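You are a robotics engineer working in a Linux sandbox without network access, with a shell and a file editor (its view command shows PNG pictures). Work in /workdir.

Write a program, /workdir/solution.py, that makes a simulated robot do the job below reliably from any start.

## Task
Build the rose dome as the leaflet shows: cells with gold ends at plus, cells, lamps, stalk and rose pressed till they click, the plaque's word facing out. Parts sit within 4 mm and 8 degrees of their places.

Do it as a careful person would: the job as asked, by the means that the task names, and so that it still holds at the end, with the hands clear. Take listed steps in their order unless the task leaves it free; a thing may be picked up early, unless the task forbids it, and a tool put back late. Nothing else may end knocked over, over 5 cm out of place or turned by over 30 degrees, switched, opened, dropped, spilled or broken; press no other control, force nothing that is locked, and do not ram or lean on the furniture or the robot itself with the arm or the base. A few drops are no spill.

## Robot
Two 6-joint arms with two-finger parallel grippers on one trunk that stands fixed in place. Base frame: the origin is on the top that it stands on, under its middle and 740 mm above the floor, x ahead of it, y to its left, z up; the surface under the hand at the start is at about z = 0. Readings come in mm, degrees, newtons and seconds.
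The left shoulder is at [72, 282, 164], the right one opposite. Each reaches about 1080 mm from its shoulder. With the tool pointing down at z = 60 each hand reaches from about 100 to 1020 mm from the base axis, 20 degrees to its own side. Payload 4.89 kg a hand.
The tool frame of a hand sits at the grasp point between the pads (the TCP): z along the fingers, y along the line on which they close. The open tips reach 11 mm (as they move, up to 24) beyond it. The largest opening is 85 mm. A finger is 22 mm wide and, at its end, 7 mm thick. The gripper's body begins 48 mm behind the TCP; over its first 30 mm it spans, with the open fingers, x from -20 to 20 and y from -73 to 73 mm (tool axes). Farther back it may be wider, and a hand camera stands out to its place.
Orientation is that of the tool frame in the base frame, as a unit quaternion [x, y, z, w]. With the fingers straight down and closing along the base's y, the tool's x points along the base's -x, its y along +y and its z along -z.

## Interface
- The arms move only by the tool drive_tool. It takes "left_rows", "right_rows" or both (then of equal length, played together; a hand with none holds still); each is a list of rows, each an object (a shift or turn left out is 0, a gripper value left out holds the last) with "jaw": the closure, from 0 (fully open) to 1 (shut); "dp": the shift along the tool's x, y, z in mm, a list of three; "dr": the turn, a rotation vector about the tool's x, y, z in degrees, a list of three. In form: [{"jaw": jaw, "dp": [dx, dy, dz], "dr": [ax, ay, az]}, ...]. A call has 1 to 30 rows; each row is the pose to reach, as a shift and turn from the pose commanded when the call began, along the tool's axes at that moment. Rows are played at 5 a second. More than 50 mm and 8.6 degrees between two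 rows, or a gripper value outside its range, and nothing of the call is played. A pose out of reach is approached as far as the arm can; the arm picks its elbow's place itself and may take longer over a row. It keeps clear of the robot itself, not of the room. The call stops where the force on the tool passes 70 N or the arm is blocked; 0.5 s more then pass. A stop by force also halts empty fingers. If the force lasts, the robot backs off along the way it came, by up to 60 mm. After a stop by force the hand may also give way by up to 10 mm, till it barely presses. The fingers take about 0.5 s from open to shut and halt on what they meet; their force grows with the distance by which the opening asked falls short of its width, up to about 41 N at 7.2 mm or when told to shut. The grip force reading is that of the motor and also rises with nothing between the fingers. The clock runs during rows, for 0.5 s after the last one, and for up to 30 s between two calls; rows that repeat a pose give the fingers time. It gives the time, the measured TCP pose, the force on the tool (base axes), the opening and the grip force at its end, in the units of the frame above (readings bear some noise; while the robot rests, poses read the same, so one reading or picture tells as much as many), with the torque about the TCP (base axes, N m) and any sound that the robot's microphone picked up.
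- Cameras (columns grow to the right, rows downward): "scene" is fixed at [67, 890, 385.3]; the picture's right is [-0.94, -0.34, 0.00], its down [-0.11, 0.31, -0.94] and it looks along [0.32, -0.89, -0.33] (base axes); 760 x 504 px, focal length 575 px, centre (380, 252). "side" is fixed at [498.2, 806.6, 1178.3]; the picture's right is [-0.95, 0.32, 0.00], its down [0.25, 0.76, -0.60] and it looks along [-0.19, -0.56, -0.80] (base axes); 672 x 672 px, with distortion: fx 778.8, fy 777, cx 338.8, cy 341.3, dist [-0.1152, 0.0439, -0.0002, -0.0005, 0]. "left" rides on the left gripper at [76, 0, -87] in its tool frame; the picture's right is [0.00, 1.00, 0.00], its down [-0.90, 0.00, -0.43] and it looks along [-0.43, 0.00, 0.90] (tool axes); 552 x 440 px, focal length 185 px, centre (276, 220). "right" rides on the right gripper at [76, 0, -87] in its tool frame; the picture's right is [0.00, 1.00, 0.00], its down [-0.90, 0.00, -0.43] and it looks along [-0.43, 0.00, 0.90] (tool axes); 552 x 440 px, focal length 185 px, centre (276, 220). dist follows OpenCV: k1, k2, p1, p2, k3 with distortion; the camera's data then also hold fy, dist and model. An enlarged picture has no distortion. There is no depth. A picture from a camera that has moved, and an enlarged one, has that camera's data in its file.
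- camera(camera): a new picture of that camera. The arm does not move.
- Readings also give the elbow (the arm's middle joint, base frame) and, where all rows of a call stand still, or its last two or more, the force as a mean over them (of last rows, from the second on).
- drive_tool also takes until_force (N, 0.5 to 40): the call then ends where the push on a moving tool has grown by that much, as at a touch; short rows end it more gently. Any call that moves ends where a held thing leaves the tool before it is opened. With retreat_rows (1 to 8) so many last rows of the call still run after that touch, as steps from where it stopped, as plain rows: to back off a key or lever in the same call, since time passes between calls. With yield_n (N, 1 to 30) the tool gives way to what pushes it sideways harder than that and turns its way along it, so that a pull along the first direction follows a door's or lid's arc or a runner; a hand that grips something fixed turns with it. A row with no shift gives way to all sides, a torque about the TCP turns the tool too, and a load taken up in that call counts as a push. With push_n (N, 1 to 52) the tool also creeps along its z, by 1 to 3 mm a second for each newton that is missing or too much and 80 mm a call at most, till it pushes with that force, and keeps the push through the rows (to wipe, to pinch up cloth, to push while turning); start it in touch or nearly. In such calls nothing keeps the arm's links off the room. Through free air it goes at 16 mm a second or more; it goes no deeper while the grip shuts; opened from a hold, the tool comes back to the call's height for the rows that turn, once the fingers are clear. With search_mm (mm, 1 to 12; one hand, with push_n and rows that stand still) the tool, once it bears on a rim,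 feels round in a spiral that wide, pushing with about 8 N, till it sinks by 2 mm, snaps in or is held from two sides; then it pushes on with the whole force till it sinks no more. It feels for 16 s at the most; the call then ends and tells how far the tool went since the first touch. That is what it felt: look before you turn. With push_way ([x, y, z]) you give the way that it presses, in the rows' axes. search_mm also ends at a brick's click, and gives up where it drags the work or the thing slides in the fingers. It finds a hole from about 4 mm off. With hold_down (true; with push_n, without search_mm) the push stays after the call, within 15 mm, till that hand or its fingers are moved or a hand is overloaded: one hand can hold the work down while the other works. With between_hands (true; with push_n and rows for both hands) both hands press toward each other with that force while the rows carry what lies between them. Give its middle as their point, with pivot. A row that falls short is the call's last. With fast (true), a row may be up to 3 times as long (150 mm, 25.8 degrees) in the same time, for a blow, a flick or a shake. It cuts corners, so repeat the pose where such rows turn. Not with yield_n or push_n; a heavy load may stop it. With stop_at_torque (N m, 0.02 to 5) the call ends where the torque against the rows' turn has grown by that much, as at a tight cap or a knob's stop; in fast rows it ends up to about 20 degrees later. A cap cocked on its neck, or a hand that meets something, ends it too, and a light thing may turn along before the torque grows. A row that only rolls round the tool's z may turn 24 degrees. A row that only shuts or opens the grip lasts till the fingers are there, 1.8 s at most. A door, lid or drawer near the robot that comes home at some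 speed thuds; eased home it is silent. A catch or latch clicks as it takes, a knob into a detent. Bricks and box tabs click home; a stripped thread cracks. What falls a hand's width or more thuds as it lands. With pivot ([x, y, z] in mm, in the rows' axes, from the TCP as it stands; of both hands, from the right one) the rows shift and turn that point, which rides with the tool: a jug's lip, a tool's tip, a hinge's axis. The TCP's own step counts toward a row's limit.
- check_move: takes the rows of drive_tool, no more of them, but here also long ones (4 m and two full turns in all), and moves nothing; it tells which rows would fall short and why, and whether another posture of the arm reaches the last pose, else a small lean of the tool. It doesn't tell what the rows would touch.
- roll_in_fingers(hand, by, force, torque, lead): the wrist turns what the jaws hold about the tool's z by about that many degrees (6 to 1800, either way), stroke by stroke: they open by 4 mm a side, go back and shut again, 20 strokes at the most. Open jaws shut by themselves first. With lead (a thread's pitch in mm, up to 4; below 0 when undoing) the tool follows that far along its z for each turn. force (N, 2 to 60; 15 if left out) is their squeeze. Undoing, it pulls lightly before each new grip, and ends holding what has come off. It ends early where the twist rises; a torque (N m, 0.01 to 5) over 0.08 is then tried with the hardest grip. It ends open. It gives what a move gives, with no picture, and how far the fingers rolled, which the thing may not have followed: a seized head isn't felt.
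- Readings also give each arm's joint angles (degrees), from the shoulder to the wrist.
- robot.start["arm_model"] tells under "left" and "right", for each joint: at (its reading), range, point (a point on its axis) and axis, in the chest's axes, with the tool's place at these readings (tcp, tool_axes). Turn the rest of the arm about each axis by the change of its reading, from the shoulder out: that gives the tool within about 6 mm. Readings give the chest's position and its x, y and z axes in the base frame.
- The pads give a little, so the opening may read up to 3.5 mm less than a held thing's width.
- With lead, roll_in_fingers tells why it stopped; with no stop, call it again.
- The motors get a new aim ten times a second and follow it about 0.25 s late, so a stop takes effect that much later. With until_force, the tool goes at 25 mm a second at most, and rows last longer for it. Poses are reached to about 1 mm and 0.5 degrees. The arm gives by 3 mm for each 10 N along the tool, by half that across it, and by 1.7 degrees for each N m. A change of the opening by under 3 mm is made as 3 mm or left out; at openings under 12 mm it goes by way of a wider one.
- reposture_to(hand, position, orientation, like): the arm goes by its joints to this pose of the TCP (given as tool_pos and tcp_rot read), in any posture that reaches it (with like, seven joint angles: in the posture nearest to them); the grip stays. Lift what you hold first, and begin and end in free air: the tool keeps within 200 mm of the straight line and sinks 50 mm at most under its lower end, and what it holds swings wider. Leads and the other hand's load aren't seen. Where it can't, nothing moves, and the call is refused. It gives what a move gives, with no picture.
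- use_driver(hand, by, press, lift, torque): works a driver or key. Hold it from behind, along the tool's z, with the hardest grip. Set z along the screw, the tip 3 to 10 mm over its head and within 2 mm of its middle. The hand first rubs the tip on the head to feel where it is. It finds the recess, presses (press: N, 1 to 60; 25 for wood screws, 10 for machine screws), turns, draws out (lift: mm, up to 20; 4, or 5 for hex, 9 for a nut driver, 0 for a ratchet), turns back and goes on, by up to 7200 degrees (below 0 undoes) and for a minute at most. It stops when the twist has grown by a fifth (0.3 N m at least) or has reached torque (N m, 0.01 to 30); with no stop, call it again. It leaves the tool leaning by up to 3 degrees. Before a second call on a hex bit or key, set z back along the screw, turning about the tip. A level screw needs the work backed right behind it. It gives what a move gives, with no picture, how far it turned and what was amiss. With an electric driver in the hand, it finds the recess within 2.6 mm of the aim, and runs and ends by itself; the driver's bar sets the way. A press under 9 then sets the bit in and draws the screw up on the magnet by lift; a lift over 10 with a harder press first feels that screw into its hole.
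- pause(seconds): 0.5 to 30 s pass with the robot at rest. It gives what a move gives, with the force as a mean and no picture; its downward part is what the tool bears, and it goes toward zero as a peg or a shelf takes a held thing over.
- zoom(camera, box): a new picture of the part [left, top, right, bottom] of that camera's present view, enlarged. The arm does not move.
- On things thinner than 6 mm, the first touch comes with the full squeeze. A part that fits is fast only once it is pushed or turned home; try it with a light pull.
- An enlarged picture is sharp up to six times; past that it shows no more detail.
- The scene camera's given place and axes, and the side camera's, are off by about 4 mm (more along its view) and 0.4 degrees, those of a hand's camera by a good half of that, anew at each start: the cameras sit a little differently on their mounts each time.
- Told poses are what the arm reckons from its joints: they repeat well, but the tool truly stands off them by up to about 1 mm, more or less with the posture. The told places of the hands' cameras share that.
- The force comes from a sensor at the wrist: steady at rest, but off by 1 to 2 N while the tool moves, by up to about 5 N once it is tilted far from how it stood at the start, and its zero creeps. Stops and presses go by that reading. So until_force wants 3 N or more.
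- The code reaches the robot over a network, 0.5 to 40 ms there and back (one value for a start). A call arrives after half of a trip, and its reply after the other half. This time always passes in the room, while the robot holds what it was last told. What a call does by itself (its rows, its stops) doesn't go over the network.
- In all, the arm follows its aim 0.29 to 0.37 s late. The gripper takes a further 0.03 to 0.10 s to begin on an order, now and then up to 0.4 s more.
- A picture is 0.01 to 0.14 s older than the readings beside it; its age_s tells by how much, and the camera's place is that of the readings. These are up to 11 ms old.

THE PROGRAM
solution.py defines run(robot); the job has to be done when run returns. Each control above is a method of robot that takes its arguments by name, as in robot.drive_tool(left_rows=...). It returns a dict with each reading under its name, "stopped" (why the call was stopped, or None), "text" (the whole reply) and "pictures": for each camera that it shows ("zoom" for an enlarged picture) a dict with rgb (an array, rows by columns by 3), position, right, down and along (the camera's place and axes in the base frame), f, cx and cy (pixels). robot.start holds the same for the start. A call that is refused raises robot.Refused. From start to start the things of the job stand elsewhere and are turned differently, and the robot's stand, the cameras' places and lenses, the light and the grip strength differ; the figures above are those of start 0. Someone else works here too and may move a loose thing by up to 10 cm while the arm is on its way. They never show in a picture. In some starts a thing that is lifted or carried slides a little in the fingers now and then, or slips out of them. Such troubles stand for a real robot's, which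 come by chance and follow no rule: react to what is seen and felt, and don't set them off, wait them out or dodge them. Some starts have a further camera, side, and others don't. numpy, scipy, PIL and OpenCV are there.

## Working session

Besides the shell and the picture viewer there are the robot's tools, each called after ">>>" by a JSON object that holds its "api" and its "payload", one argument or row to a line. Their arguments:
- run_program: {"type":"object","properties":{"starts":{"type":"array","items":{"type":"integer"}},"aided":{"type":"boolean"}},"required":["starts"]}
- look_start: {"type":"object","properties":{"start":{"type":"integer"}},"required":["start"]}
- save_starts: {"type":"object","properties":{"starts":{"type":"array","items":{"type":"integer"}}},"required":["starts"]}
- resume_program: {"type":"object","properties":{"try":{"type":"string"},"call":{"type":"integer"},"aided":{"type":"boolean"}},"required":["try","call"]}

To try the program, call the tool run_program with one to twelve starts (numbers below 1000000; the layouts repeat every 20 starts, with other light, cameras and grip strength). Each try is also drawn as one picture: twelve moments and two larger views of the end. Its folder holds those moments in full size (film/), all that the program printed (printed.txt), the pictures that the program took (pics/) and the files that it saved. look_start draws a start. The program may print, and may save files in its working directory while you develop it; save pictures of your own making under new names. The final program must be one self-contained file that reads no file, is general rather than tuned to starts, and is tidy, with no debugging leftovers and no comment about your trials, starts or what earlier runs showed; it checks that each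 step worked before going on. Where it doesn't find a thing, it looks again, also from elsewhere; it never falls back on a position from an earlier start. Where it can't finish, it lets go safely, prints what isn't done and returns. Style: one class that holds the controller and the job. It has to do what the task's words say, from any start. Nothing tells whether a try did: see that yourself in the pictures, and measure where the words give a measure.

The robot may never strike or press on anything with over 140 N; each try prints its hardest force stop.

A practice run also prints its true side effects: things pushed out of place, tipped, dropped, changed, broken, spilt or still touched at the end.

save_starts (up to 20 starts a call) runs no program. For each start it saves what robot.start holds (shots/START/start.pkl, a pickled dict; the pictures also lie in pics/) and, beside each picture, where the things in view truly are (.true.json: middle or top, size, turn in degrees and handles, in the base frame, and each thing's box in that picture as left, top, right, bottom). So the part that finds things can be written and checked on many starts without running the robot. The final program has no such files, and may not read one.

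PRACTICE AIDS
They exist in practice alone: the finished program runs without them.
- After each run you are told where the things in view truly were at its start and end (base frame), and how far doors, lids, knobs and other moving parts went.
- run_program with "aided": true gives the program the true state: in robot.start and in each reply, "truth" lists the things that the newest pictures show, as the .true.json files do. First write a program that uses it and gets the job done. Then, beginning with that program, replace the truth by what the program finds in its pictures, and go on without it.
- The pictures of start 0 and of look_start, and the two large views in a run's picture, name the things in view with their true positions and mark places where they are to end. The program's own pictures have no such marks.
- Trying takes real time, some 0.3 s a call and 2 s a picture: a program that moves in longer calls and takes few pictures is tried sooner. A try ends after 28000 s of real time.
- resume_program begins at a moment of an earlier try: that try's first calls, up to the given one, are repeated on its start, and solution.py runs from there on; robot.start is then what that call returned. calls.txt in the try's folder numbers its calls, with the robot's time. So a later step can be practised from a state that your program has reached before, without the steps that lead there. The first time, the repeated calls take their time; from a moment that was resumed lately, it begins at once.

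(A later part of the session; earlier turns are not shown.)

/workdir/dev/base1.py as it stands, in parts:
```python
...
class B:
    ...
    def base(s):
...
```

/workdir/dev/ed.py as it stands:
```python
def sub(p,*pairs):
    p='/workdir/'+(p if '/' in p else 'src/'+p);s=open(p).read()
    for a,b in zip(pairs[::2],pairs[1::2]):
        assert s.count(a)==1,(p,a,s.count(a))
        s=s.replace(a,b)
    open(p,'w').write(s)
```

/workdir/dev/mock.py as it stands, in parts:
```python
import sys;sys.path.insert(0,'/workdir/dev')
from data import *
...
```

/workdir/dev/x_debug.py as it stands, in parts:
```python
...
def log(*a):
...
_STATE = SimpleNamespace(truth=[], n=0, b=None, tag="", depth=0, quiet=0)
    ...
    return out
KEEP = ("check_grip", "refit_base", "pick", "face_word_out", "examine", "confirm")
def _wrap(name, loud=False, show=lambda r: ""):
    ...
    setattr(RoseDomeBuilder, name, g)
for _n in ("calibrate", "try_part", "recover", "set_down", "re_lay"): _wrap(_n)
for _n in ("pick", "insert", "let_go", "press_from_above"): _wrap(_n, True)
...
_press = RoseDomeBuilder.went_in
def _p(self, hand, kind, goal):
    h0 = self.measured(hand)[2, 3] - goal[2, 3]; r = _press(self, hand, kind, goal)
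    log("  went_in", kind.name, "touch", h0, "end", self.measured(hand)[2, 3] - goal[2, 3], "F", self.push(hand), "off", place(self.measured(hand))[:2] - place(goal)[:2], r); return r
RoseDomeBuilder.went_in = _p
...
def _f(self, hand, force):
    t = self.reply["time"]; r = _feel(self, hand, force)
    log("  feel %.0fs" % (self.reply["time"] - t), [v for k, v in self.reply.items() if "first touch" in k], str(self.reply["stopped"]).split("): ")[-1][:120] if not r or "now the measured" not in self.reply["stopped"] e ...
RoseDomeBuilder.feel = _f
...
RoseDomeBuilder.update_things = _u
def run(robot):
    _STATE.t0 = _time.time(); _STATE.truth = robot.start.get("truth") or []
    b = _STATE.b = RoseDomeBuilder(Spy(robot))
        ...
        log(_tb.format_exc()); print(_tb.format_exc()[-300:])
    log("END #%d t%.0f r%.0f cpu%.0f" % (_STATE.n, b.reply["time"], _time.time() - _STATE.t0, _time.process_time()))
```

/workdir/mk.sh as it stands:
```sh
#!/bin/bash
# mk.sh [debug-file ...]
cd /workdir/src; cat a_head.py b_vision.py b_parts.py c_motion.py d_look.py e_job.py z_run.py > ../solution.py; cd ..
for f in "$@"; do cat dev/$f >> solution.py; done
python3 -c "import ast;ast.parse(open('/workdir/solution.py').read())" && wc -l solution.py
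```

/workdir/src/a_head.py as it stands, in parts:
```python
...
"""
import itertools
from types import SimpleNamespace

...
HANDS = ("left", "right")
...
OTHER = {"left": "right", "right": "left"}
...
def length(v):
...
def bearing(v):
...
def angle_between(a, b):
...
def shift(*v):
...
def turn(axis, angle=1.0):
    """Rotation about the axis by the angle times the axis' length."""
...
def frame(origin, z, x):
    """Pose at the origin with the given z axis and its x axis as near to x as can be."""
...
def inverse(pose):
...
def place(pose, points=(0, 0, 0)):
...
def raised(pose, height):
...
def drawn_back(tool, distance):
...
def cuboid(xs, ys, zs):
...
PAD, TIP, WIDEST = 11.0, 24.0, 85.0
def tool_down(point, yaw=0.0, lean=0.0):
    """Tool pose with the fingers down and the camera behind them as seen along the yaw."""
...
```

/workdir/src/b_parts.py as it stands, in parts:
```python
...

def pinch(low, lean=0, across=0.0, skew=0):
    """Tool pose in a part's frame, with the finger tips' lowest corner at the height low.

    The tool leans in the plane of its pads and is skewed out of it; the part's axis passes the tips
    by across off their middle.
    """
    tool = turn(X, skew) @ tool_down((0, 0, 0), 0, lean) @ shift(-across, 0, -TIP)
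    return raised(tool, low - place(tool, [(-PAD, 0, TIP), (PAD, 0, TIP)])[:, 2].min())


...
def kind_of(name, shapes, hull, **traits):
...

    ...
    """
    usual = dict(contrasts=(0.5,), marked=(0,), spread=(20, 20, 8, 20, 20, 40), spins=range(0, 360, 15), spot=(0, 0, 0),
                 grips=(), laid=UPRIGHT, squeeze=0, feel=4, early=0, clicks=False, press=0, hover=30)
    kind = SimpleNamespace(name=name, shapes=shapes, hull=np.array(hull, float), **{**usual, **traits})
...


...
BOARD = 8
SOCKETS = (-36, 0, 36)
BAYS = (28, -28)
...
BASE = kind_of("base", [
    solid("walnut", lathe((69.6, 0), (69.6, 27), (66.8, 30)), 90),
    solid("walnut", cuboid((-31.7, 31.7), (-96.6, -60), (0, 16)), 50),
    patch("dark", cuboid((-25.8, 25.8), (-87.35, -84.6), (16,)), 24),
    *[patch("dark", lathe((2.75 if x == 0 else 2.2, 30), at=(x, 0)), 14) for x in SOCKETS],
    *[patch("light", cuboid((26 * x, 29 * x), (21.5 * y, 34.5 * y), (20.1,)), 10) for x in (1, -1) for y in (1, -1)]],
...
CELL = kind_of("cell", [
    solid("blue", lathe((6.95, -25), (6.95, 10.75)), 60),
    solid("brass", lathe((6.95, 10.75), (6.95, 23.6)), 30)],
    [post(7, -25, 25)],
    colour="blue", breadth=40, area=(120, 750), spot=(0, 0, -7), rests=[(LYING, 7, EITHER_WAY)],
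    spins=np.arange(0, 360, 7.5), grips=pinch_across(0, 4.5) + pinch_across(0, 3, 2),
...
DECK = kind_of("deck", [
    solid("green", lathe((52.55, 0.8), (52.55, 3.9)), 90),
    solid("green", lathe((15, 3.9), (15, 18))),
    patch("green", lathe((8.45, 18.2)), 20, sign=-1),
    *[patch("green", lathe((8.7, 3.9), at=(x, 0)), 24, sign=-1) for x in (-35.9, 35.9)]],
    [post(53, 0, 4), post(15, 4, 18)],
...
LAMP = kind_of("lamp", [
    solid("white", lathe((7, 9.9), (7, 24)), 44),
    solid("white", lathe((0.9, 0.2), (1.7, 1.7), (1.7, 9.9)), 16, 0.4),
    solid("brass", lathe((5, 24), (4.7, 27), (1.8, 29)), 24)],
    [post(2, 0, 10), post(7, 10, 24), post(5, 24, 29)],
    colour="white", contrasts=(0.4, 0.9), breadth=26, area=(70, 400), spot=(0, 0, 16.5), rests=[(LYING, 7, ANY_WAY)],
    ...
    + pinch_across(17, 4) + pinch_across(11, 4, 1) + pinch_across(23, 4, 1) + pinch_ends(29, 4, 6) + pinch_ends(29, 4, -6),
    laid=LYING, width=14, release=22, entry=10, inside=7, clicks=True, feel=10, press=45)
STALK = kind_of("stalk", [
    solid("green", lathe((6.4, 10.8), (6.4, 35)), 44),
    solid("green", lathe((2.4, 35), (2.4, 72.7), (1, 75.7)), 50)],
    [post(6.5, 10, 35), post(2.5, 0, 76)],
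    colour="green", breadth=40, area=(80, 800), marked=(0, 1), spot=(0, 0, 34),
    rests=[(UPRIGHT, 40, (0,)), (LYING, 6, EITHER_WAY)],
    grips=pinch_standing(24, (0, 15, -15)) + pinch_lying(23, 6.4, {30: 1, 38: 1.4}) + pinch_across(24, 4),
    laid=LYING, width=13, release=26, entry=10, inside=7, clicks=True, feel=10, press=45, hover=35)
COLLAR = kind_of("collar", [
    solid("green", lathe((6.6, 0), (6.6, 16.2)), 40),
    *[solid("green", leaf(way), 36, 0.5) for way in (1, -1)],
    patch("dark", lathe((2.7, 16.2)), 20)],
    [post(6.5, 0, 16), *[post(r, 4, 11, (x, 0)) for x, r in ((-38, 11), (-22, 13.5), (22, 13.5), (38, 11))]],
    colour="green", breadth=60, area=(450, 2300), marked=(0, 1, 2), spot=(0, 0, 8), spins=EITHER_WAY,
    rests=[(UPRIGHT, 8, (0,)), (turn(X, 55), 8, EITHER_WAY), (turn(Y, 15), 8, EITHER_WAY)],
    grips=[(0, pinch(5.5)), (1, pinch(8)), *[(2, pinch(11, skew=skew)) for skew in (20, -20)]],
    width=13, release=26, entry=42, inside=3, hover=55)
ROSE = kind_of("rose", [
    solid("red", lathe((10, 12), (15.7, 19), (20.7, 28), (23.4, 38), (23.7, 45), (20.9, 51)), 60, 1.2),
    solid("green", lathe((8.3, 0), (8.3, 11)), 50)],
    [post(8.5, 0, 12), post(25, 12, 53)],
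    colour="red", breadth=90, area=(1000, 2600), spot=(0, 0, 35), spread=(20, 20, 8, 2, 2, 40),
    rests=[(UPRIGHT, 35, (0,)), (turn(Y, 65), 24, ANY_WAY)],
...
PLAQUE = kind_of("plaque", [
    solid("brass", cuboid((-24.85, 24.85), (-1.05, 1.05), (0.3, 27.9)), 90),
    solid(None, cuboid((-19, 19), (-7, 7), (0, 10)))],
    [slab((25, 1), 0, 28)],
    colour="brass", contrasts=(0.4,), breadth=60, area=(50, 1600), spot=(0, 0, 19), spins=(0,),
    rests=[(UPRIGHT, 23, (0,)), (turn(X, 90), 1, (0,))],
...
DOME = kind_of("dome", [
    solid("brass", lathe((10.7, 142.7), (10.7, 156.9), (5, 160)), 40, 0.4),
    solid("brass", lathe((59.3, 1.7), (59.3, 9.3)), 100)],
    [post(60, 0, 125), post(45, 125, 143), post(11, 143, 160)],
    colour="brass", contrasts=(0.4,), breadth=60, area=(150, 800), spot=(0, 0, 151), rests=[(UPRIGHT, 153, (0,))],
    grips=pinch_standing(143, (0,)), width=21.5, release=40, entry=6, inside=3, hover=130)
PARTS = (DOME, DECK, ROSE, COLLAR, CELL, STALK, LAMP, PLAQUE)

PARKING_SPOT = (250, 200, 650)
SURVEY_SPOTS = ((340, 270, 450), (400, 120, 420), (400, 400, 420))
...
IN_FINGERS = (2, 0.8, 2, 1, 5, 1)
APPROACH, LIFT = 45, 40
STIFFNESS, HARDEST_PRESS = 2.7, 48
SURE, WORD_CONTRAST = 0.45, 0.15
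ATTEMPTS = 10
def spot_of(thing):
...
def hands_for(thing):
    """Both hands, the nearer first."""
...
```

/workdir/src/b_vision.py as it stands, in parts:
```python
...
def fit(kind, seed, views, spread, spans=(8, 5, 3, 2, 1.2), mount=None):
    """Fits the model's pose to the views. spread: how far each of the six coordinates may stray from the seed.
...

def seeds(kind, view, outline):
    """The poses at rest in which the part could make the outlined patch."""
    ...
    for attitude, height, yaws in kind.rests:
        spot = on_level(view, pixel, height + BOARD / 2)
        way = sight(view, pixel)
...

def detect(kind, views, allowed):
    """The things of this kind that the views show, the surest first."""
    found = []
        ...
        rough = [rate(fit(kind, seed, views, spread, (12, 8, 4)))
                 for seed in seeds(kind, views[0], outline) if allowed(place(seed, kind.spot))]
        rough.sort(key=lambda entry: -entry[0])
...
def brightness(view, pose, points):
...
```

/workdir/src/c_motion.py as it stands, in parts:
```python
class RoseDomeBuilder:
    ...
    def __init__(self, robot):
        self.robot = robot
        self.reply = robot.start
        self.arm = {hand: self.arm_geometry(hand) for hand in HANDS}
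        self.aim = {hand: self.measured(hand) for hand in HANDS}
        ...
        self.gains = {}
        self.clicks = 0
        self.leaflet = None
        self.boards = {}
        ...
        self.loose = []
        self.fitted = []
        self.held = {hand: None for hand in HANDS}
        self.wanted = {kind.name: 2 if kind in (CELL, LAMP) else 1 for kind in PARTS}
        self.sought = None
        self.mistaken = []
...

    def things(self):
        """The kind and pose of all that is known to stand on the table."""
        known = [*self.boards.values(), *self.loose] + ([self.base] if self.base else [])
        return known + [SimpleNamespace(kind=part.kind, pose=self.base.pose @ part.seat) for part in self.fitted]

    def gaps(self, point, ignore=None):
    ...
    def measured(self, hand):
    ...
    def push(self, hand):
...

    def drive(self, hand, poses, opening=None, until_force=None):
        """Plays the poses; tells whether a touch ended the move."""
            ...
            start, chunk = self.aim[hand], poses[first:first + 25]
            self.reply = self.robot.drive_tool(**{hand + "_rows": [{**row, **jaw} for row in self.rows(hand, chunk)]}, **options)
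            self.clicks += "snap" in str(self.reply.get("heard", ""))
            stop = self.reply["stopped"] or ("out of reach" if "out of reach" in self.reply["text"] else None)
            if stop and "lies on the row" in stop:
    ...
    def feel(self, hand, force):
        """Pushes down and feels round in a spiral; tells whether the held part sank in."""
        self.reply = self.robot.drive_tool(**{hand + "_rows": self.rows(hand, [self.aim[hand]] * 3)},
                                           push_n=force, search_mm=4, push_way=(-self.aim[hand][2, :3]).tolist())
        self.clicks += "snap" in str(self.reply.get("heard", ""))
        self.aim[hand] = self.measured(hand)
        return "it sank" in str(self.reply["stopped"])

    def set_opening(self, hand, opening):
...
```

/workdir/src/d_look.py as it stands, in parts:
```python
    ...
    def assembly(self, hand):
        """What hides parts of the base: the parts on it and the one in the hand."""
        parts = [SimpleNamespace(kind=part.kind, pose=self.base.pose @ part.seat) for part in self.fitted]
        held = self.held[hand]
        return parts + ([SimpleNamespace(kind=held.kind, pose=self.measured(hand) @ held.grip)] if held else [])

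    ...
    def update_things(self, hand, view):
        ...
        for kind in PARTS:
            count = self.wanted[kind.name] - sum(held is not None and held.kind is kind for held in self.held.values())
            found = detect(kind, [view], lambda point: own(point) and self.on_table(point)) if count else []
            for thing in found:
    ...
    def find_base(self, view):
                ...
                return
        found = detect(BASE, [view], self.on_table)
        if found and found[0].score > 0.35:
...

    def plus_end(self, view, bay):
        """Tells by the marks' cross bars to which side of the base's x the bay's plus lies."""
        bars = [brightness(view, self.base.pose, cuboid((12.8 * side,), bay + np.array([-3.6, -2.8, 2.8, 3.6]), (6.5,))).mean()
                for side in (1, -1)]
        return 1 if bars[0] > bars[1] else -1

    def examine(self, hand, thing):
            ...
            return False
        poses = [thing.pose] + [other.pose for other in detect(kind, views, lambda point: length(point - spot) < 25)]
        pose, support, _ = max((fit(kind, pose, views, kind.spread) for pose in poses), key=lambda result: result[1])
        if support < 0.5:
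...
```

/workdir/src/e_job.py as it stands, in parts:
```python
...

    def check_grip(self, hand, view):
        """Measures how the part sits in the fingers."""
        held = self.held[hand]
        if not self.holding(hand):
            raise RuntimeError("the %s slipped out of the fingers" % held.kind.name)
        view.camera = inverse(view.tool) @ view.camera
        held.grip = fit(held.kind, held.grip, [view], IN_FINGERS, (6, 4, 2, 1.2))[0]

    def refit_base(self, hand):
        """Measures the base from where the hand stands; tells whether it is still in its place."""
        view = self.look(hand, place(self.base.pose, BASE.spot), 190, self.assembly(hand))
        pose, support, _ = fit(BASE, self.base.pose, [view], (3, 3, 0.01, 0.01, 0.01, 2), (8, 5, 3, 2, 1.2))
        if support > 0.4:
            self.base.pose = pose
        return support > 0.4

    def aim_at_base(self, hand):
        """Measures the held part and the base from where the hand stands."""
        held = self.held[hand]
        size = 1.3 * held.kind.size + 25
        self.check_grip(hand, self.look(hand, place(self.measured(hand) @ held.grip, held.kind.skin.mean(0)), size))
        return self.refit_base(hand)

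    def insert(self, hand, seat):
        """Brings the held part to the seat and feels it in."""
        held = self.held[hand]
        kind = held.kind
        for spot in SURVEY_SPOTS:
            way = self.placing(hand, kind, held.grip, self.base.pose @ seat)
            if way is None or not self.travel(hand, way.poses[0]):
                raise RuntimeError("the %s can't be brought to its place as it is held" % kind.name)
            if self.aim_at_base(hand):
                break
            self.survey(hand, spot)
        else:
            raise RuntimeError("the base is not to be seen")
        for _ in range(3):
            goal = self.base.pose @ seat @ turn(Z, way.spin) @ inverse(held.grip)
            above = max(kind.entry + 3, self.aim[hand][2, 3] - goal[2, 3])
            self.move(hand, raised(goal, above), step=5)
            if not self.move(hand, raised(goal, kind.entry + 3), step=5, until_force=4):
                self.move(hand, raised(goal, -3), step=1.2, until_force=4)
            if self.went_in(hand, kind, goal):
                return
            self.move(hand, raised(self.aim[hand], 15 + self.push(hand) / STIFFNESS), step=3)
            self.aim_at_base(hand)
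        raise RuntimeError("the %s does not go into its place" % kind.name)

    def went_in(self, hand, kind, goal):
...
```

```bash
cd /workdir && cp -r src src_bak1 && cat > /tmp/e.py <<'E'
import sys;sys.path.insert(0,'/workdir/dev')
from ed import sub
sub('a_head.py','import itertools\n','import contextlib\nimport itertools\n')
sub('b_parts.py',
'''    grips=[(0, pinch(5.5)), (1, pinch(8)), *[(2, pinch(11, skew=skew)) for skew in (20, -20)]],
    width=13, release=26, entry=42, inside=3, hover=55)''',
'''    grips=[(0, pinch(5.5)), (1, pinch(8)),
           *[(2, turn(Z, 90) @ pinch(9.5, lean, 8 * np.sign(lean))) for lean in (0, 20, -20, 35, -35, 50, -50)]],
    width=13, release=24, entry=42, inside=3, hover=55, shown=0.15)''',
'def pinch(low, lean=0, across=0.0, skew=0):','def pinch(low, lean=0, across=0.0):',
'''    The tool leans in the plane of its pads and is skewed out of it; the part's axis passes the tips
    by across off their middle.
''','''    The tool leans in the plane of its pads; the part's axis passes the tips by across off their middle.
''',
'turn(X, skew) @ tool_down((0, 0, 0), 0, lean) @ shift(-across','tool_down((0, 0, 0), 0, lean) @ shift(-across',
'release=22, entry=10, inside=7,','release=22, entry=10, inside=8.2,',
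'release=26, entry=10, inside=7, clicks=True, feel=10, press=45, hover=35)','release=26, entry=10, inside=8.2, clicks=True, feel=10, press=45, hover=35, shown=0)',
'clicks=False, press=0, hover=30)','clicks=False, press=0, hover=30, shown=0.35)',
'''PARKING_SPOT =''','''STEPS = (*[(CELL, frame((0, bay, 13.5), X, -Z)) for bay in BAYS], (DECK, shift(0, 0, 24)),
         (LAMP, shift(SOCKETS[0], 0, 20)), (LAMP, shift(SOCKETS[2], 0, 20)), (STALK, shift(0, 0, 20)),
         (COLLAR, shift(0, 0, 54.5)), (ROSE, shift(0, 0, 85.5)), (PLAQUE, shift(0, -86, 6)), (DOME, shift(0, 0, 24)))

PARKING_SPOT =''',
'APPROACH, LIFT = 45, 40','APPROACH, LIFT, OVERHEAD = 45, 40, 70')
sub('b_vision.py','def seeds(kind, view, outline):','def seeds(kind, view, outline, level):',
'height + BOARD / 2)','height + level)',
'def detect(kind, views, allowed):\n    """The things of this kind that the views show, the surest first."""','def detect(kind, views, allowed, level):\n    """The things of this kind that the views show lying at about that level, the surest first."""',
'seeds(kind, views[0], outline)','seeds(kind, views[0], outline, level)')
sub('c_motion.py',
'        self.clicks = 0\n','        self.clicked = False\n',
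'        self.fitted = []\n','        self.steps = [SimpleNamespace(kind=kind, seat=seat, hand=None, done=False) for kind, seat in STEPS]\n',
'        self.wanted = {kind.name: 2 if kind in (CELL, LAMP) else 1 for kind in PARTS}\n','',
'        self.reply = robot.start\n','        self.troubles = (RuntimeError, robot.Refused)\n        self.reply = robot.start\n',
'''    def things(self):
        """The kind and pose of all that is known to stand on the table."""
        known = [*self.boards.values(), *self.loose] + ([self.base] if self.base else [])
        return known + [SimpleNamespace(kind=part.kind, pose=self.base.pose @ part.seat) for part in self.fitted]
''','''    def fitted(self):
        """The parts that a hand has put on the base."""
        return [SimpleNamespace(kind=step.kind, pose=self.base.pose @ step.seat) for step in self.steps if step.hand]

    def things(self):
        """The kind and pose of all that is known to stand on the table."""
        return [*self.boards.values(), *self.loose, *self.fitted()] + ([self.base] if self.base else [])
''',
'''            self.reply = self.robot.drive_tool(**{hand + "_rows": [{**row, **jaw} for row in self.rows(hand, chunk)]}, **options)
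            self.clicks += "snap" in str(self.reply.get("heard", ""))
''','''            self.play(hand, [{**row, **jaw} for row in self.rows(hand, chunk)], **options)
''',
'''    def drive(self, hand,''','''    def play(self, hand, rows, **options):
        self.reply = self.robot.drive_tool(**{hand + "_rows": rows}, **options)
        self.clicked |= "snap" in str(self.reply.get("heard", ""))

    def drive(self, hand,''',
'''        """Pushes down and feels round in a spiral; tells whether the held part sank in."""
        self.reply = self.robot.drive_tool(**{hand + "_rows": self.rows(hand, [self.aim[hand]] * 3)},
                                           push_n=force, search_mm=4, push_way=(-self.aim[hand][2, :3]).tolist())
        self.clicks += "snap" in str(self.reply.get("heard", ""))
        self.aim[hand] = self.measured(hand)
        return "it sank" in str(self.reply["stopped"])
''','''        """Pushes down and feels round in a spiral for the held part to sink in."""
        self.play(hand, self.rows(hand, [self.aim[hand]] * 3), push_n=force, search_mm=4,
                  push_way=(-self.aim[hand][2, :3]).tolist())
        self.aim[hand] = self.measured(hand)
''')
sub('d_look.py',
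'''        parts = [SimpleNamespace(kind=part.kind, pose=self.base.pose @ part.seat) for part in self.fitted]
        held = self.held[hand]
        return parts + (''','''        held = self.held[hand]
        return self.fitted() + (''',
'''            count = self.wanted[kind.name] - sum(held is not None and held.kind is kind for held in self.held.values())
            found = detect(kind, [view], lambda point: own(point) and self.on_table(point)) if count else []''',
'''            count = sum(step.kind is kind and not step.hand for step in self.steps)
            count -= sum(held is not None and held.kind is kind for held in self.held.values())
            found = detect(kind, [view], lambda point: own(point) and self.on_table(point), BOARD / 2) if count else []''',
'detect(BASE, [view], self.on_table)','detect(BASE, [view], self.on_table, BOARD / 2)',
'''        poses = [thing.pose] + [other.pose for other in detect(kind, views, lambda point: length(point - spot) < 25)]
''','''        level = place(thing.pose, kind.skin)[:, 2].min()
        poses = [thing.pose] + [other.pose for other in detect(kind, views, lambda point: length(point - spot) < 25, level)]
''',
'''    def plus_end(self, view, bay):
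        """Tells by the marks' cross bars to which side of the base's x the bay's plus lies."""
        bars = [brightness(view, self.base.pose, cuboid((12.8 * side,), bay + np.array([-3.6, -2.8, 2.8, 3.6]), (6.5,))).mean()
                for side in (1, -1)]
        return 1 if bars[0] > bars[1] else -1
''','''    def read_poles(self, view):
        """Turns each cell's seat so that the gold end lies at the mark that has a cross bar."""
        for step, bay in zip(self.steps, BAYS):
            bars = {side: brightness(view, self.base.pose, cuboid((12.8 * side,), bay + np.array([-3.6, -2.8, 2.8, 3.6]), (6.5,)))
                    for side in (1, -1)}
            step.seat = frame(place(step.seat), max(bars, key=lambda side: bars[side].mean()) * X, -Z)

    def search_base(self, kind):
        """Looks for a loose part that has fallen onto the base."""
        hand, middle = hands_for(self.base)[0], place(self.base.pose)
        self.park(OTHER[hand])
        views = self.look_around(hand, middle + 28 * Z, 200, (90, 60, 60))
        twins = [spot_of(part) for part in self.fitted() if part.kind is kind]
        allowed = lambda point: length((point - middle)[:2]) < 100 and all(length((point - twin)[:2]) > 10 for twin in twins)
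        found = [thing for level in (12, 28) for first in range(len(views))
                 for thing in detect(kind, views[first:] + views[:first], allowed, level)
                 if thing.score > SURE and allowed(spot_of(thing))]
        if found:
            self.loose = [thing for thing in self.loose if thing.kind is not kind] + [max(found, key=lambda thing: thing.score)]
''')
s=open('/workdir/src/e_job.py').read()
a=s.index('    def refit_base(')
s=s[:a]+'''    def refit_base(self, hand):
        """Measures the base from where the hand stands; tells whether it is still in its place."""
        view = self.look(hand, place(self.base.pose, BASE.spot), 190, self.assembly(hand))
        pose, support, _ = fit(BASE, self.base.pose, [view], (3, 3, 0.01, 0.01, 0.01, 2), (8, 5, 3, 2, 1.2))
        if support > SURE:
            self.base.pose = pose
        return support > SURE

    def hover(self, hand, seat):
        """Brings the held part over the seat, following the base if that has been moved; returns the way in."""
        held = self.held[hand]
        for spot in SURVEY_SPOTS:
            way = self.placing(hand, held.kind, held.grip, self.base.pose @ seat)
            if way is None:
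                raise RuntimeError("the %s can't be brought to its place as it is held" % held.kind.name)
            if not self.travel(hand, raised(way.poses[0], OVERHEAD)) or self.refit_base(hand):
                if self.travel(hand, way.poses[0]) and self.refit_base(hand):
                    return way
            self.survey(hand, spot)
        raise RuntimeError("the base is not to be seen")

    def insert(self, hand, seat):
        """Brings the held part to the seat and feels it in."""
        held, way = self.held[hand], self.hover(hand, seat)
        kind, self.clicked = held.kind, False
        for _ in range(3):
            self.check_grip(hand)
            goal = self.base.pose @ seat @ turn(Z, way.spin) @ inverse(held.grip)
            above = max(kind.entry + 3, self.aim[hand][2, 3] - goal[2, 3])
            self.move(hand, raised(goal, above), step=5)
            if not self.move(hand, raised(goal, kind.entry + 3), step=5, until_force=4):
                self.move(hand, raised(goal, -3), step=1.2, until_force=4)
            if self.went_in(hand, seat):
                return
            self.move(hand, raised(self.aim[hand], 15 + self.push(hand) / STIFFNESS), step=3)
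            if not self.refit_base(hand):
                way = self.hover(hand, seat)
        raise RuntimeError("the %s does not go into its place" % kind.name)

    def went_in(self, hand, seat):
        """Gets the part that has just touched past the rim and presses it as hard as it may; tells whether it is in."""
        held = self.held[hand]
        kind = held.kind
        height = lambda: (self.measured(hand) @ held.grip)[2, 3] - seat[2, 3]
        if not self.clicked and kind.inside <= height() < kind.entry + 5:
            self.feel(hand, kind.feel)
        if not self.clicked and kind.press and height() < kind.inside:
            self.press(hand, kind.press)
            if not self.clicked:
                self.check_grip(hand)
        askew = angle_between((self.measured(hand) @ held.grip)[:3, 2], (self.base.pose @ seat)[:3, 2])
        return self.clicked or (height() < kind.inside and askew < 12)

    def press(self, hand, force):
        """Presses down step by step, till a click comes or up to that force."""
        start = self.measured(hand)[2, 3]
        while not self.clicked and self.push(hand) < force and start - self.measured(hand)[2, 3] < 12:
            self.move(hand, raised(self.aim[hand], -2), step=1)

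    def press_from_above(self, hand, step):
        """Presses a part that lies in its place home with the shut finger tips; tells whether it went home."""
        kind, pose = step.kind, self.base.pose @ step.seat
        top = np.append(pose[:2, 3], place(pose, kind.skin)[:, 2].max() + TIP)
        usual = bearing(-self.aim[hand][:3, 0])
        tools = (tool_down(top, usual + yaw) for yaw in sorted(range(-150, 181, 30), key=abs))
        tool = next((tool for tool in tools if self.travel(hand, raised(tool, kind.entry + 12), 0)), None)
        if tool is None:
            raise RuntimeError("there is no way to press on the " + kind.name)
        self.move(hand, raised(tool, -3), step=1.5, until_force=4)
        self.press(hand, HARDEST_PRESS)
        proud = self.measured(hand)[2, 3] - top[2]
        self.move(hand, raised(tool, APPROACH), step=8)
        return self.clicked or abs(proud) < 1

    def let_go(self, hand, opening):
        """Eases off, opens the fingers and draws them back or, where the arm can't, lifts them."""
        self.move(hand, raised(self.aim[hand], max(0, self.push(hand) - 2) / STIFFNESS), step=3)
        self.held[hand] = None
        self.set_opening(hand, opening)
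        try:
            self.move(hand, drawn_back(self.aim[hand], APPROACH), step=8)
        except RuntimeError:
            self.move(hand, raised(self.aim[hand], LIFT), step=8)

    def set_down(self, hand, seat):
        """Lays the held part on a free place."""
        kind = self.held[hand].kind
        way = self.resting(hand, seat)
        if way and self.travel(hand, way.poses[0]):
            self.move(hand, raised(way.tool, 8), step=5, until_force=4)
        self.move(hand, raised(self.aim[hand], -self.aim[hand][2, 3]), step=2, until_force=3)
        self.loose.append(SimpleNamespace(kind=kind, pose=self.measured(hand) @ self.held[hand].grip, score=1.0))
        self.let_go(hand, self.width(hand) + 10)

    def in_place(self, step):
        """Looks, if need be also from elsewhere, whether the part is where it was put."""
        kind, hand = step.kind, step.hand
        proud = 4 if kind.clicks and not self.clicked else 0
        size = 1.3 * kind.size + 25
        for spot in (None, *SURVEY_SPOTS[:2]):
            if spot:
                self.survey(hand, spot)
                self.look_around(hand, place(self.base.pose @ step.seat, kind.spot), size, (60,))
            self.refit_base(hand)
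            goal = raised(self.base.pose @ step.seat, proud)
            view = self.look(hand, place(goal, kind.skin.mean(0)), size)
            pose, support, _ = fit(kind, goal, [view], (2, 2, 0.5 + proud / 4, 2, 2, 4), (5, 3, 2, 1.2))
            if support >= kind.shown and length(place(pose, kind.spot) - place(goal, kind.spot)) < 4:
                return True
        return False

    # ------------------------------------------------------------ the job

    def find(self, kind):
        """Looks for a loose part of this kind, also from elsewhere, and picks the handiest."""
        self.sought = kind
        tried = lambda thing: sum(length(spot_of(thing) - point) < 20 for point in self.tried)
        known = lambda least: sorted((thing for thing in self.loose if thing.kind is kind and thing.score > least),
                                     key=lambda thing: length(spot_of(thing) - place(self.base.pose)) + 300 * tried(thing))
        for spot in SURVEY_SPOTS:
            hands = hands_for(known(SURE)[0]) if known(SURE) else HANDS
            self.survey(hands[0], spot)
            if not known(SURE) or hands_for(known(SURE)[0]) != hands:
                self.survey(hands[1], spot)
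            if not known(SURE):
                self.search_base(kind)
            for thing in known(SURE) or known(0):
                self.tried.append(spot_of(thing))
                return thing
        raise RuntimeError("no %s is to be seen" % kind.name)

    def fetch(self, step):
        """Puts the step's part in its place or, where no grasp allows that, lays it down more handily."""
        kind, thing = step.kind, self.find(step.kind)
        hands = hands_for(thing)
        if not self.examine(hands[0], thing):
            raise RuntimeError("the %s is not where it seemed to be" % kind.name)
        if kind is PLAQUE:
            self.face_word_out(hands[0], thing)
        for dearest, hand in itertools.product((3.5, 6), hands):
            grasp = self.direct_grasp(hand, thing, step.seat, dearest)
            if grasp:
                self.pick(hand, thing, grasp)
                self.insert(hand, step.seat)
                step.hand = hand
                if kind.early and not self.clicked:
                    self.move(hand, raised(self.aim[hand], kind.early / 2), step=3)
                self.let_go(hand, kind.release)
                return
        for hand in hands:
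            grasp = next(self.in_reach(hand, self.grasps(hand, thing)), None)
            if grasp:
                self.pick(hand, thing, grasp)
                self.set_down(hand, step.seat)
                return
        raise RuntimeError("the %s can't be taken as it lies" % kind.name)

    def secure(self, step):
        """Checks that the part is in its place and clicks it home if it has not clicked yet."""
        if not self.in_place(step):
            step.hand = None
            raise RuntimeError("the %s has not stayed in its place" % step.kind.name)
        if step.kind.clicks and not self.clicked and not self.press_from_above(step.hand, step):
            step.hand = None
            raise RuntimeError("the %s does not click home" % step.kind.name)
        step.done = True

    def recover(self, step):
        """Empties the hands and lifts them clear."""
        for hand in HANDS:
            with contextlib.suppress(*self.troubles):
                if self.holding(hand) and not step.hand:
                    self.move(hand, raised(self.aim[hand], LIFT), step=8)
                    self.set_down(hand, step.seat)
                self.held[hand] = None
                if self.aim[hand][2, 3] < 200:
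                    self.set_opening(hand, min(WIDEST, self.width(hand) + 8))
                    self.move(hand, raised(self.aim[hand], LIFT), step=8)

    def carry_out(self, step):
        for _ in range(ATTEMPTS):
            try:
                if not step.hand:
                    self.fetch(step)
                if step.hand:
                    return self.secure(step)
            except self.troubles as trouble:
                print("Trying again:", trouble)
                self.recover(step)
        raise RuntimeError("the %s could not be fitted" % step.kind.name)

    def build(self):
        try:
            self.take_stock()
            self.calibrate("right")
            self.read_poles(self.calibrate("left")[0])
            for step in self.steps:
                self.carry_out(step)
        except self.troubles as trouble:
            print("Giving up:", trouble)
        for hand in HANDS:
            with contextlib.suppress(*self.troubles):
                self.park(hand)
        missing = [step.kind.name for step in self.steps if not step.done]
        print("Not fitted: " + ", ".join(missing) if missing else "The rose dome is built.")
'''
s=s.replace('''    def check_grip(self, hand, view):
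        """Measures how the part sits in the fingers."""
        held = self.held[hand]
        if not self.holding(hand):
            raise RuntimeError("the %s slipped out of the fingers" % held.kind.name)
''','''    def check_grip(self, hand):
        """Measures how the part sits in the fingers."""
        held = self.held[hand]
        if not self.holding(hand):
            raise RuntimeError("the %s slipped out of the fingers" % held.kind.name)
        view = self.look(hand, place(self.measured(hand) @ held.grip, held.kind.skin.mean(0)), 1.3 * held.kind.size + 25)
''')
open('/workdir/src/e_job.py','w').write(s)
sub('dev/x_debug.py',
'"calibrate", "try_part", "recover", "set_down", "re_lay"','"calibrate", "fetch", "secure", "recover", "set_down", "search_base"',
'"face_word_out", "examine", "confirm")','"face_word_out", "examine", "in_place")',
'''def _p(self, hand, kind, goal):
    h0 = self.measured(hand)[2, 3] - goal[2, 3]; r = _press(self, hand, kind, goal)
    log("  went_in", kind.name, "touch", h0, "end", self.measured(hand)[2, 3] - goal[2, 3], "F", self.push(hand), "off", place(self.measured(hand))[:2] - place(goal)[:2], r); return r''',
'''def _p(self, hand, seat):
    off = lambda: place(self.measured(hand) @ self.held[hand].grip) - place(self.base.pose @ seat)
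    h0 = off()[2]; r = _press(self, hand, seat)
    log("  went_in", self.held[hand].kind.name, "touch", h0, "end", off(), "F", self.push(hand), "click" if self.clicked else "", r); return r''',
'''[:120] if not r or "now the measured" not in self.reply["stopped"] else "sank"); return r''','''[:60]); return r''',
'''    log("END #''','''    if _STATE.truth: report(b)
    log("END #''',
'def run(robot):\n','''def report(b):
    log("  FINAL", [s.kind.name for s in b.steps if not s.done])
def run(robot):
''')
E
python3 /tmp/e.py && ./mk.sh x_debug.py
```

```text
1460 solution.py
```

```bash
cd /workdir && cat > /tmp/e.py <<'E'
import sys;sys.path.insert(0,'/workdir/dev')
from ed import sub
sub('d_look.py',
'''    def search_base(self, kind):
        """Looks for a loose part that has fallen onto the base."""
        hand, middle = hands_for(self.base)[0], place(self.base.pose)
''','''    def search_base(self, step):
        """Looks whether the step's part has fallen onto the base or sits loosely in its place."""
        kind, hand, middle = step.kind, hands_for(self.base)[0], place(self.base.pose)
''',
'''        twins = [spot_of(part) for part in self.fitted() if part.kind is kind]
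        allowed = lambda point: length((point - middle)[:2]) < 100 and all(length((point - twin)[:2]) > 10 for twin in twins)
        found = [thing for level in (12, 28) for first in range(len(views))
                 for thing in detect(kind, views[first:] + views[:first], allowed, level)
                 if thing.score > SURE and allowed(spot_of(thing))]
''','''        barred = [spot_of(part) for part in self.fitted() if part.kind is kind]
        barred += [point for name, point in self.mistaken if name == kind.name]
        allowed = lambda point: length((point - middle)[:2]) < 100 and all(length((point - other)[:2]) > 10 for other in barred)
        pose, support, _ = fit(kind, raised(self.base.pose @ step.seat, 3), views, (3, 3, 3, 5, 5, 5))
        found = [SimpleNamespace(kind=kind, pose=pose, score=support)]
        for level, first in itertools.product((12, 28), range(len(views))):
            found += detect(kind, views[first:] + views[:first], allowed, level)
        found = [thing for thing in found if thing.score > SURE and allowed(spot_of(thing))]
''')
sub('e_job.py',
'''    def find(self, kind):
        """Looks for a loose part of this kind, also from elsewhere, and picks the handiest."""
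        self.sought = kind
''','''    def find(self, step):
        """Looks for a loose part for this step, also from elsewhere, and picks the handiest."""
        kind = self.sought = step.kind
''',
'''            if not known(SURE):
                self.search_base(kind)
''','''            if step.begun or not known(SURE):
                self.search_base(step)
''',
'self.find(step.kind)','self.find(step)',
'''                self.pick(hand, thing, grasp)
                self.insert(hand, step.seat)
''','''                self.pick(hand, thing, grasp)
                step.begun = True
                self.insert(hand, step.seat)
''')
sub('c_motion.py','hand=None, done=False','begun=False, hand=None, done=False')
E
python3 /tmp/e.py && ./mk.sh x_debug.py
```

```text
1464 solution.py
```

>>> {"api": "run_program", "payload": {
  "starts": [46,47,44,51],
  "aided": true
}}

```text
start 46: the program ran to its end; ended at 687 s after 629 calls; force stops 0; side effects: dome leaves is still touched; picture: runs/032_start46/film.png
truly, at the start (base frame, mm): dome base middle [290.0, -11.0, 15.0], turned 8.0 degrees; moss deck middle [396.0, 337.0, 17.0], turned -108.0 degrees; rose leaf collar middle [257.0, -466.0, 10.0], turned 164.0 degrees; brass plaque middle [214.0, -368.0, 22.0], turned -91.0 degrees; clear dome middle [445.0, -375.0, 88.0], turned 159.0 degrees; battery cell middle [210.0, 296.0, 15.0], turned -93.0 degrees; battery cell middle [205.0, 206.0, 15.0], turned -93.0 degrees; lamp plug middle [267.0, 144.0, 15.0], turned 51.0 degrees; lamp plug middle [287.0, 344.0, 15.0], turned 102.0 degrees; rose stalk middle [296.0, -255.0, 48.0], turned -91.0 degrees; velvet rose head middle [134.0, -238.0, 27.0], turned -105.0 degrees; rose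 dome leaflet middle [591.0, -42.0, 133.0], turned -89.0 degrees; rose dome parts board middle [316.0, 246.0, 10.0], turned -93.0 degrees
truly, at the end (base frame, mm): dome base middle [380.0, -195.0, 53.0], turned -133.0 degrees; moss deck middle [327.0, -194.0, 13.0], turned 28.0 degrees; rose leaf collar middle [258.0, -466.0, 71.0], turned 164.0 degrees; brass plaque middle [214.0, -368.0, 22.0], turned -91.0 degrees; clear dome middle [445.0, -375.0, 88.0], turned 159.0 degrees; battery cell middle [389.0, -206.0, 50.0], turned -134.0 degrees; battery cell middle [358.0, -163.0, 65.0], turned -133.0 degrees; lamp plug middle [381.0, -167.0, 21.0], turned 176.0 degrees; lamp plug middle [340.0, -209.0, 62.0], turned 120.0 degrees; rose stalk middle [344.0, -193.0, 27.0], turned -70.0 degrees; velvet rose head middle [134.0, -238.0, 27.0], turned -105.0 degrees; rose dome trimmings board middle [319.0, -330.0, 11.0], turned -91.0 degrees
Trying again: the collar can't be brought to its place as it is held
Trying again: the right hand finds no way up to look
Trying again: the right hand finds no way up to look
Trying again: the right hand finds no way up to look
Trying again: the right hand finds no way up to look
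Trying again: the right hand finds no way up to look
Trying again: the right hand finds no way up to look
Trying again: the right hand finds no way up to look
Trying again: the right hand finds no way up to look
Trying again: the right hand finds no way up to look
Giving up: the collar could not be fitted
Not fitted: collar, rose, plaque, dome

start 47: the program ran to its end; ended at 713 s after 515 calls; force stops 0; side effects: none; picture: runs/032_start47/film.png
truly, at the start (base frame, mm): dome base middle [306.0, 0.0, 15.0], turned 58.0 degrees; moss deck middle [489.0, 360.0, 17.0], turned 158.0 degrees; rose leaf collar middle [310.0, -314.0, 17.0], turned -112.0 degrees; brass plaque middle [249.0, -309.0, 22.0], turned -90.0 degrees; clear dome middle [440.0, -249.0, 88.0], turned -109.0 degrees; battery cell middle [251.0, 335.0, 15.0], turned -90.0 degrees; battery cell middle [251.0, 245.0, 15.0], turned -90.0 degrees; lamp plug middle [312.0, 202.0, 15.0], turned -164.0 degrees; lamp plug middle [512.0, 213.0, 15.0], turned -105.0 degrees; rose stalk middle [329.0, -195.0, 48.0], turned -90.0 degrees; velvet rose head middle [217.0, -189.0, 35.0], turned 111.0 degrees; rose dome trimmings board middle [354.0, -270.0, 11.0], turned -90.0 degrees; rose dome leaflet middle [635.0, 5.0, 133.0], turned -90.0 degrees; rose dome parts board middle [360.0, 290.0, 10.0], turned -90.0 degrees
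truly, at the end (base frame, mm): dome base middle [303.0, -6.0, 15.0], turned 63.0 degrees; moss deck middle [291.0, -1.0, 33.0], turned 63.0 degrees; rose leaf collar middle [310.0, -314.0, 17.0], turned -112.0 degrees; brass plaque middle [249.0, -309.0, 22.0], turned -90.0 degrees; clear dome middle [440.0, -249.0, 88.0], turned -109.0 degrees; battery cell middle [316.0, -13.0, 14.0], turned 64.0 degrees; battery cell middle [266.0, 12.0, 13.0], turned 64.0 degrees; lamp plug middle [275.0, -32.0, 35.0], turned 107.0 degrees; lamp plug middle [78.0, 324.0, 7.0], turned -95.0 degrees; rose stalk middle [329.0, -195.0, 48.0], turned -90.0 degrees; velvet rose head middle [217.0, -189.0, 35.0], turned 111.0 degrees
Trying again: the lamp has not stayed in its place
Trying again: the lamp is not where it seemed to be
Trying again: the lamp is not where it seemed to be
Trying again: the lamp is not where it seemed to be
Trying again: the lamp is not where it seemed to be
Trying again: the lamp is not where it seemed to be
Trying again: the lamp is not where it seemed to be
Trying again: the lamp is not where it seemed to be
Trying again: the lamp is not where it seemed to be
Trying again: the lamp is not where it seemed to be
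Giving up: the lamp could not be fitted
Not fitted: lamp, stalk, collar, rose, plaque, dome

start 44: the program ran to its end; ended at 114 s after 74 calls; force stops 0; side effects: none; picture: runs/032_start44/film.png
truly, at the start (base frame, mm): dome base middle [255.0, 84.0, 15.0], turned -84.0 degrees; moss deck middle [401.0, 447.0, 17.0], turned 27.0 degrees; rose leaf collar middle [291.0, -349.0, 15.0], turned 113.0 degrees; brass plaque middle [221.0, -262.0, 22.0], turned -92.0 degrees; clear dome middle [423.0, -248.0, 88.0], turned 176.0 degrees; battery cell middle [251.0, 385.0, 15.0], turned -90.0 degrees; battery cell middle [251.0, 295.0, 15.0], turned -90.0 degrees; lamp plug middle [282.0, 400.0, 15.0], turned -117.0 degrees; lamp plug middle [512.0, 279.0, 15.0], turned -121.0 degrees; rose stalk middle [305.0, -149.0, 48.0], turned -92.0 degrees; velvet rose head middle [221.0, -182.0, 35.0], turned -40.0 degrees; rose dome leaflet middle [630.0, 33.0, 133.0], turned -90.0 degrees; rose dome parts board middle [360.0, 340.0, 10.0], turned -90.0 degrees; rose dome trimmings board middle [327.0, -225.0, 11.0], turned -92.0 degrees
truly, at the end (base frame, mm): dome base middle [255.0, 84.0, 15.0], turned -84.0 degrees; moss deck middle [401.0, 447.0, 17.0], turned 27.0 degrees; rose leaf collar middle [291.0, -349.0, 15.0], turned 113.0 degrees; brass plaque middle [221.0, -262.0, 22.0], turned -92.0 degrees; clear dome middle [423.0, -248.0, 88.0], turned 176.0 degrees; battery cell middle [251.0, 385.0, 15.0], turned -90.0 degrees; battery cell middle [251.0, 295.0, 15.0], turned -90.0 degrees; lamp plug middle [282.0, 400.0, 15.0], turned -117.0 degrees; lamp plug middle [512.0, 279.0, 15.0], turned -121.0 degrees; rose stalk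 middle [305.0, -149.0, 48.0], turned -92.0 degrees; velvet rose head middle [221.0, -182.0, 35.0], turned -40.0 degrees
Giving up: the right camera gets no clear view of the base
Not fitted: cell, cell, deck, lamp, lamp, stalk, collar, rose, plaque, dome

start 51: the program ran to its end; ended at 835 s after 644 calls; force stops 0; side effects: none; picture: runs/032_start51/film.png
truly, at the start (base frame, mm): dome base middle [402.0, 35.0, 15.0], turned 92.0 degrees; moss deck middle [438.0, 277.0, 17.0], turned 120.0 degrees; rose leaf collar middle [329.0, -366.0, 10.0], turned 136.0 degrees; brass plaque middle [233.0, -282.0, 22.0], turned -86.0 degrees; clear dome middle [415.0, -173.0, 88.0], turned 150.0 degrees; battery cell middle [246.0, 403.0, 15.0], turned -89.0 degrees; battery cell middle [247.0, 313.0, 15.0], turned -89.0 degrees; lamp plug middle [343.0, 473.0, 15.0], turned 34.0 degrees; lamp plug middle [491.0, 411.0, 15.0], turned 24.0 degrees; rose stalk middle [305.0, -162.0, 48.0], turned -86.0 degrees; velvet rose head middle [199.0, -188.0, 35.0], turned 138.0 degrees; rose dome leaflet middle [628.0, 47.0, 133.0], turned -91.0 degrees; rose dome trimmings board middle [335.0, -235.0, 11.0], turned -86.0 degrees; rose dome parts board middle [355.0, 360.0, 10.0], turned -89.0 degrees
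truly, at the end (base frame, mm): dome base middle [396.0, 35.0, 15.0], turned 92.0 degrees; moss deck middle [383.0, 33.0, 33.0], turned 92.0 degrees; rose leaf collar middle [384.0, 34.0, 63.0], turned -83.0 degrees; brass plaque middle [470.0, 36.0, 20.0], turned 92.0 degrees; clear dome middle [384.0, 33.0, 104.0], turned -178.0 degrees; battery cell middle [411.0, 35.0, 13.0], turned 92.0 degrees; battery cell middle [355.0, 33.0, 13.0], turned 91.0 degrees; lamp plug middle [382.0, 70.0, 35.0], turned 69.0 degrees; lamp plug middle [384.0, -2.0, 36.0], turned -10.0 degrees; rose stalk middle [384.0, 34.0, 58.0], turned -97.0 degrees; velvet rose head middle [385.0, 33.0, 112.0], turned -150.0 degrees
Trying again: the rose is not where it seemed to be
Trying again: the rose has not stayed in its place
The rose dome is built.
```

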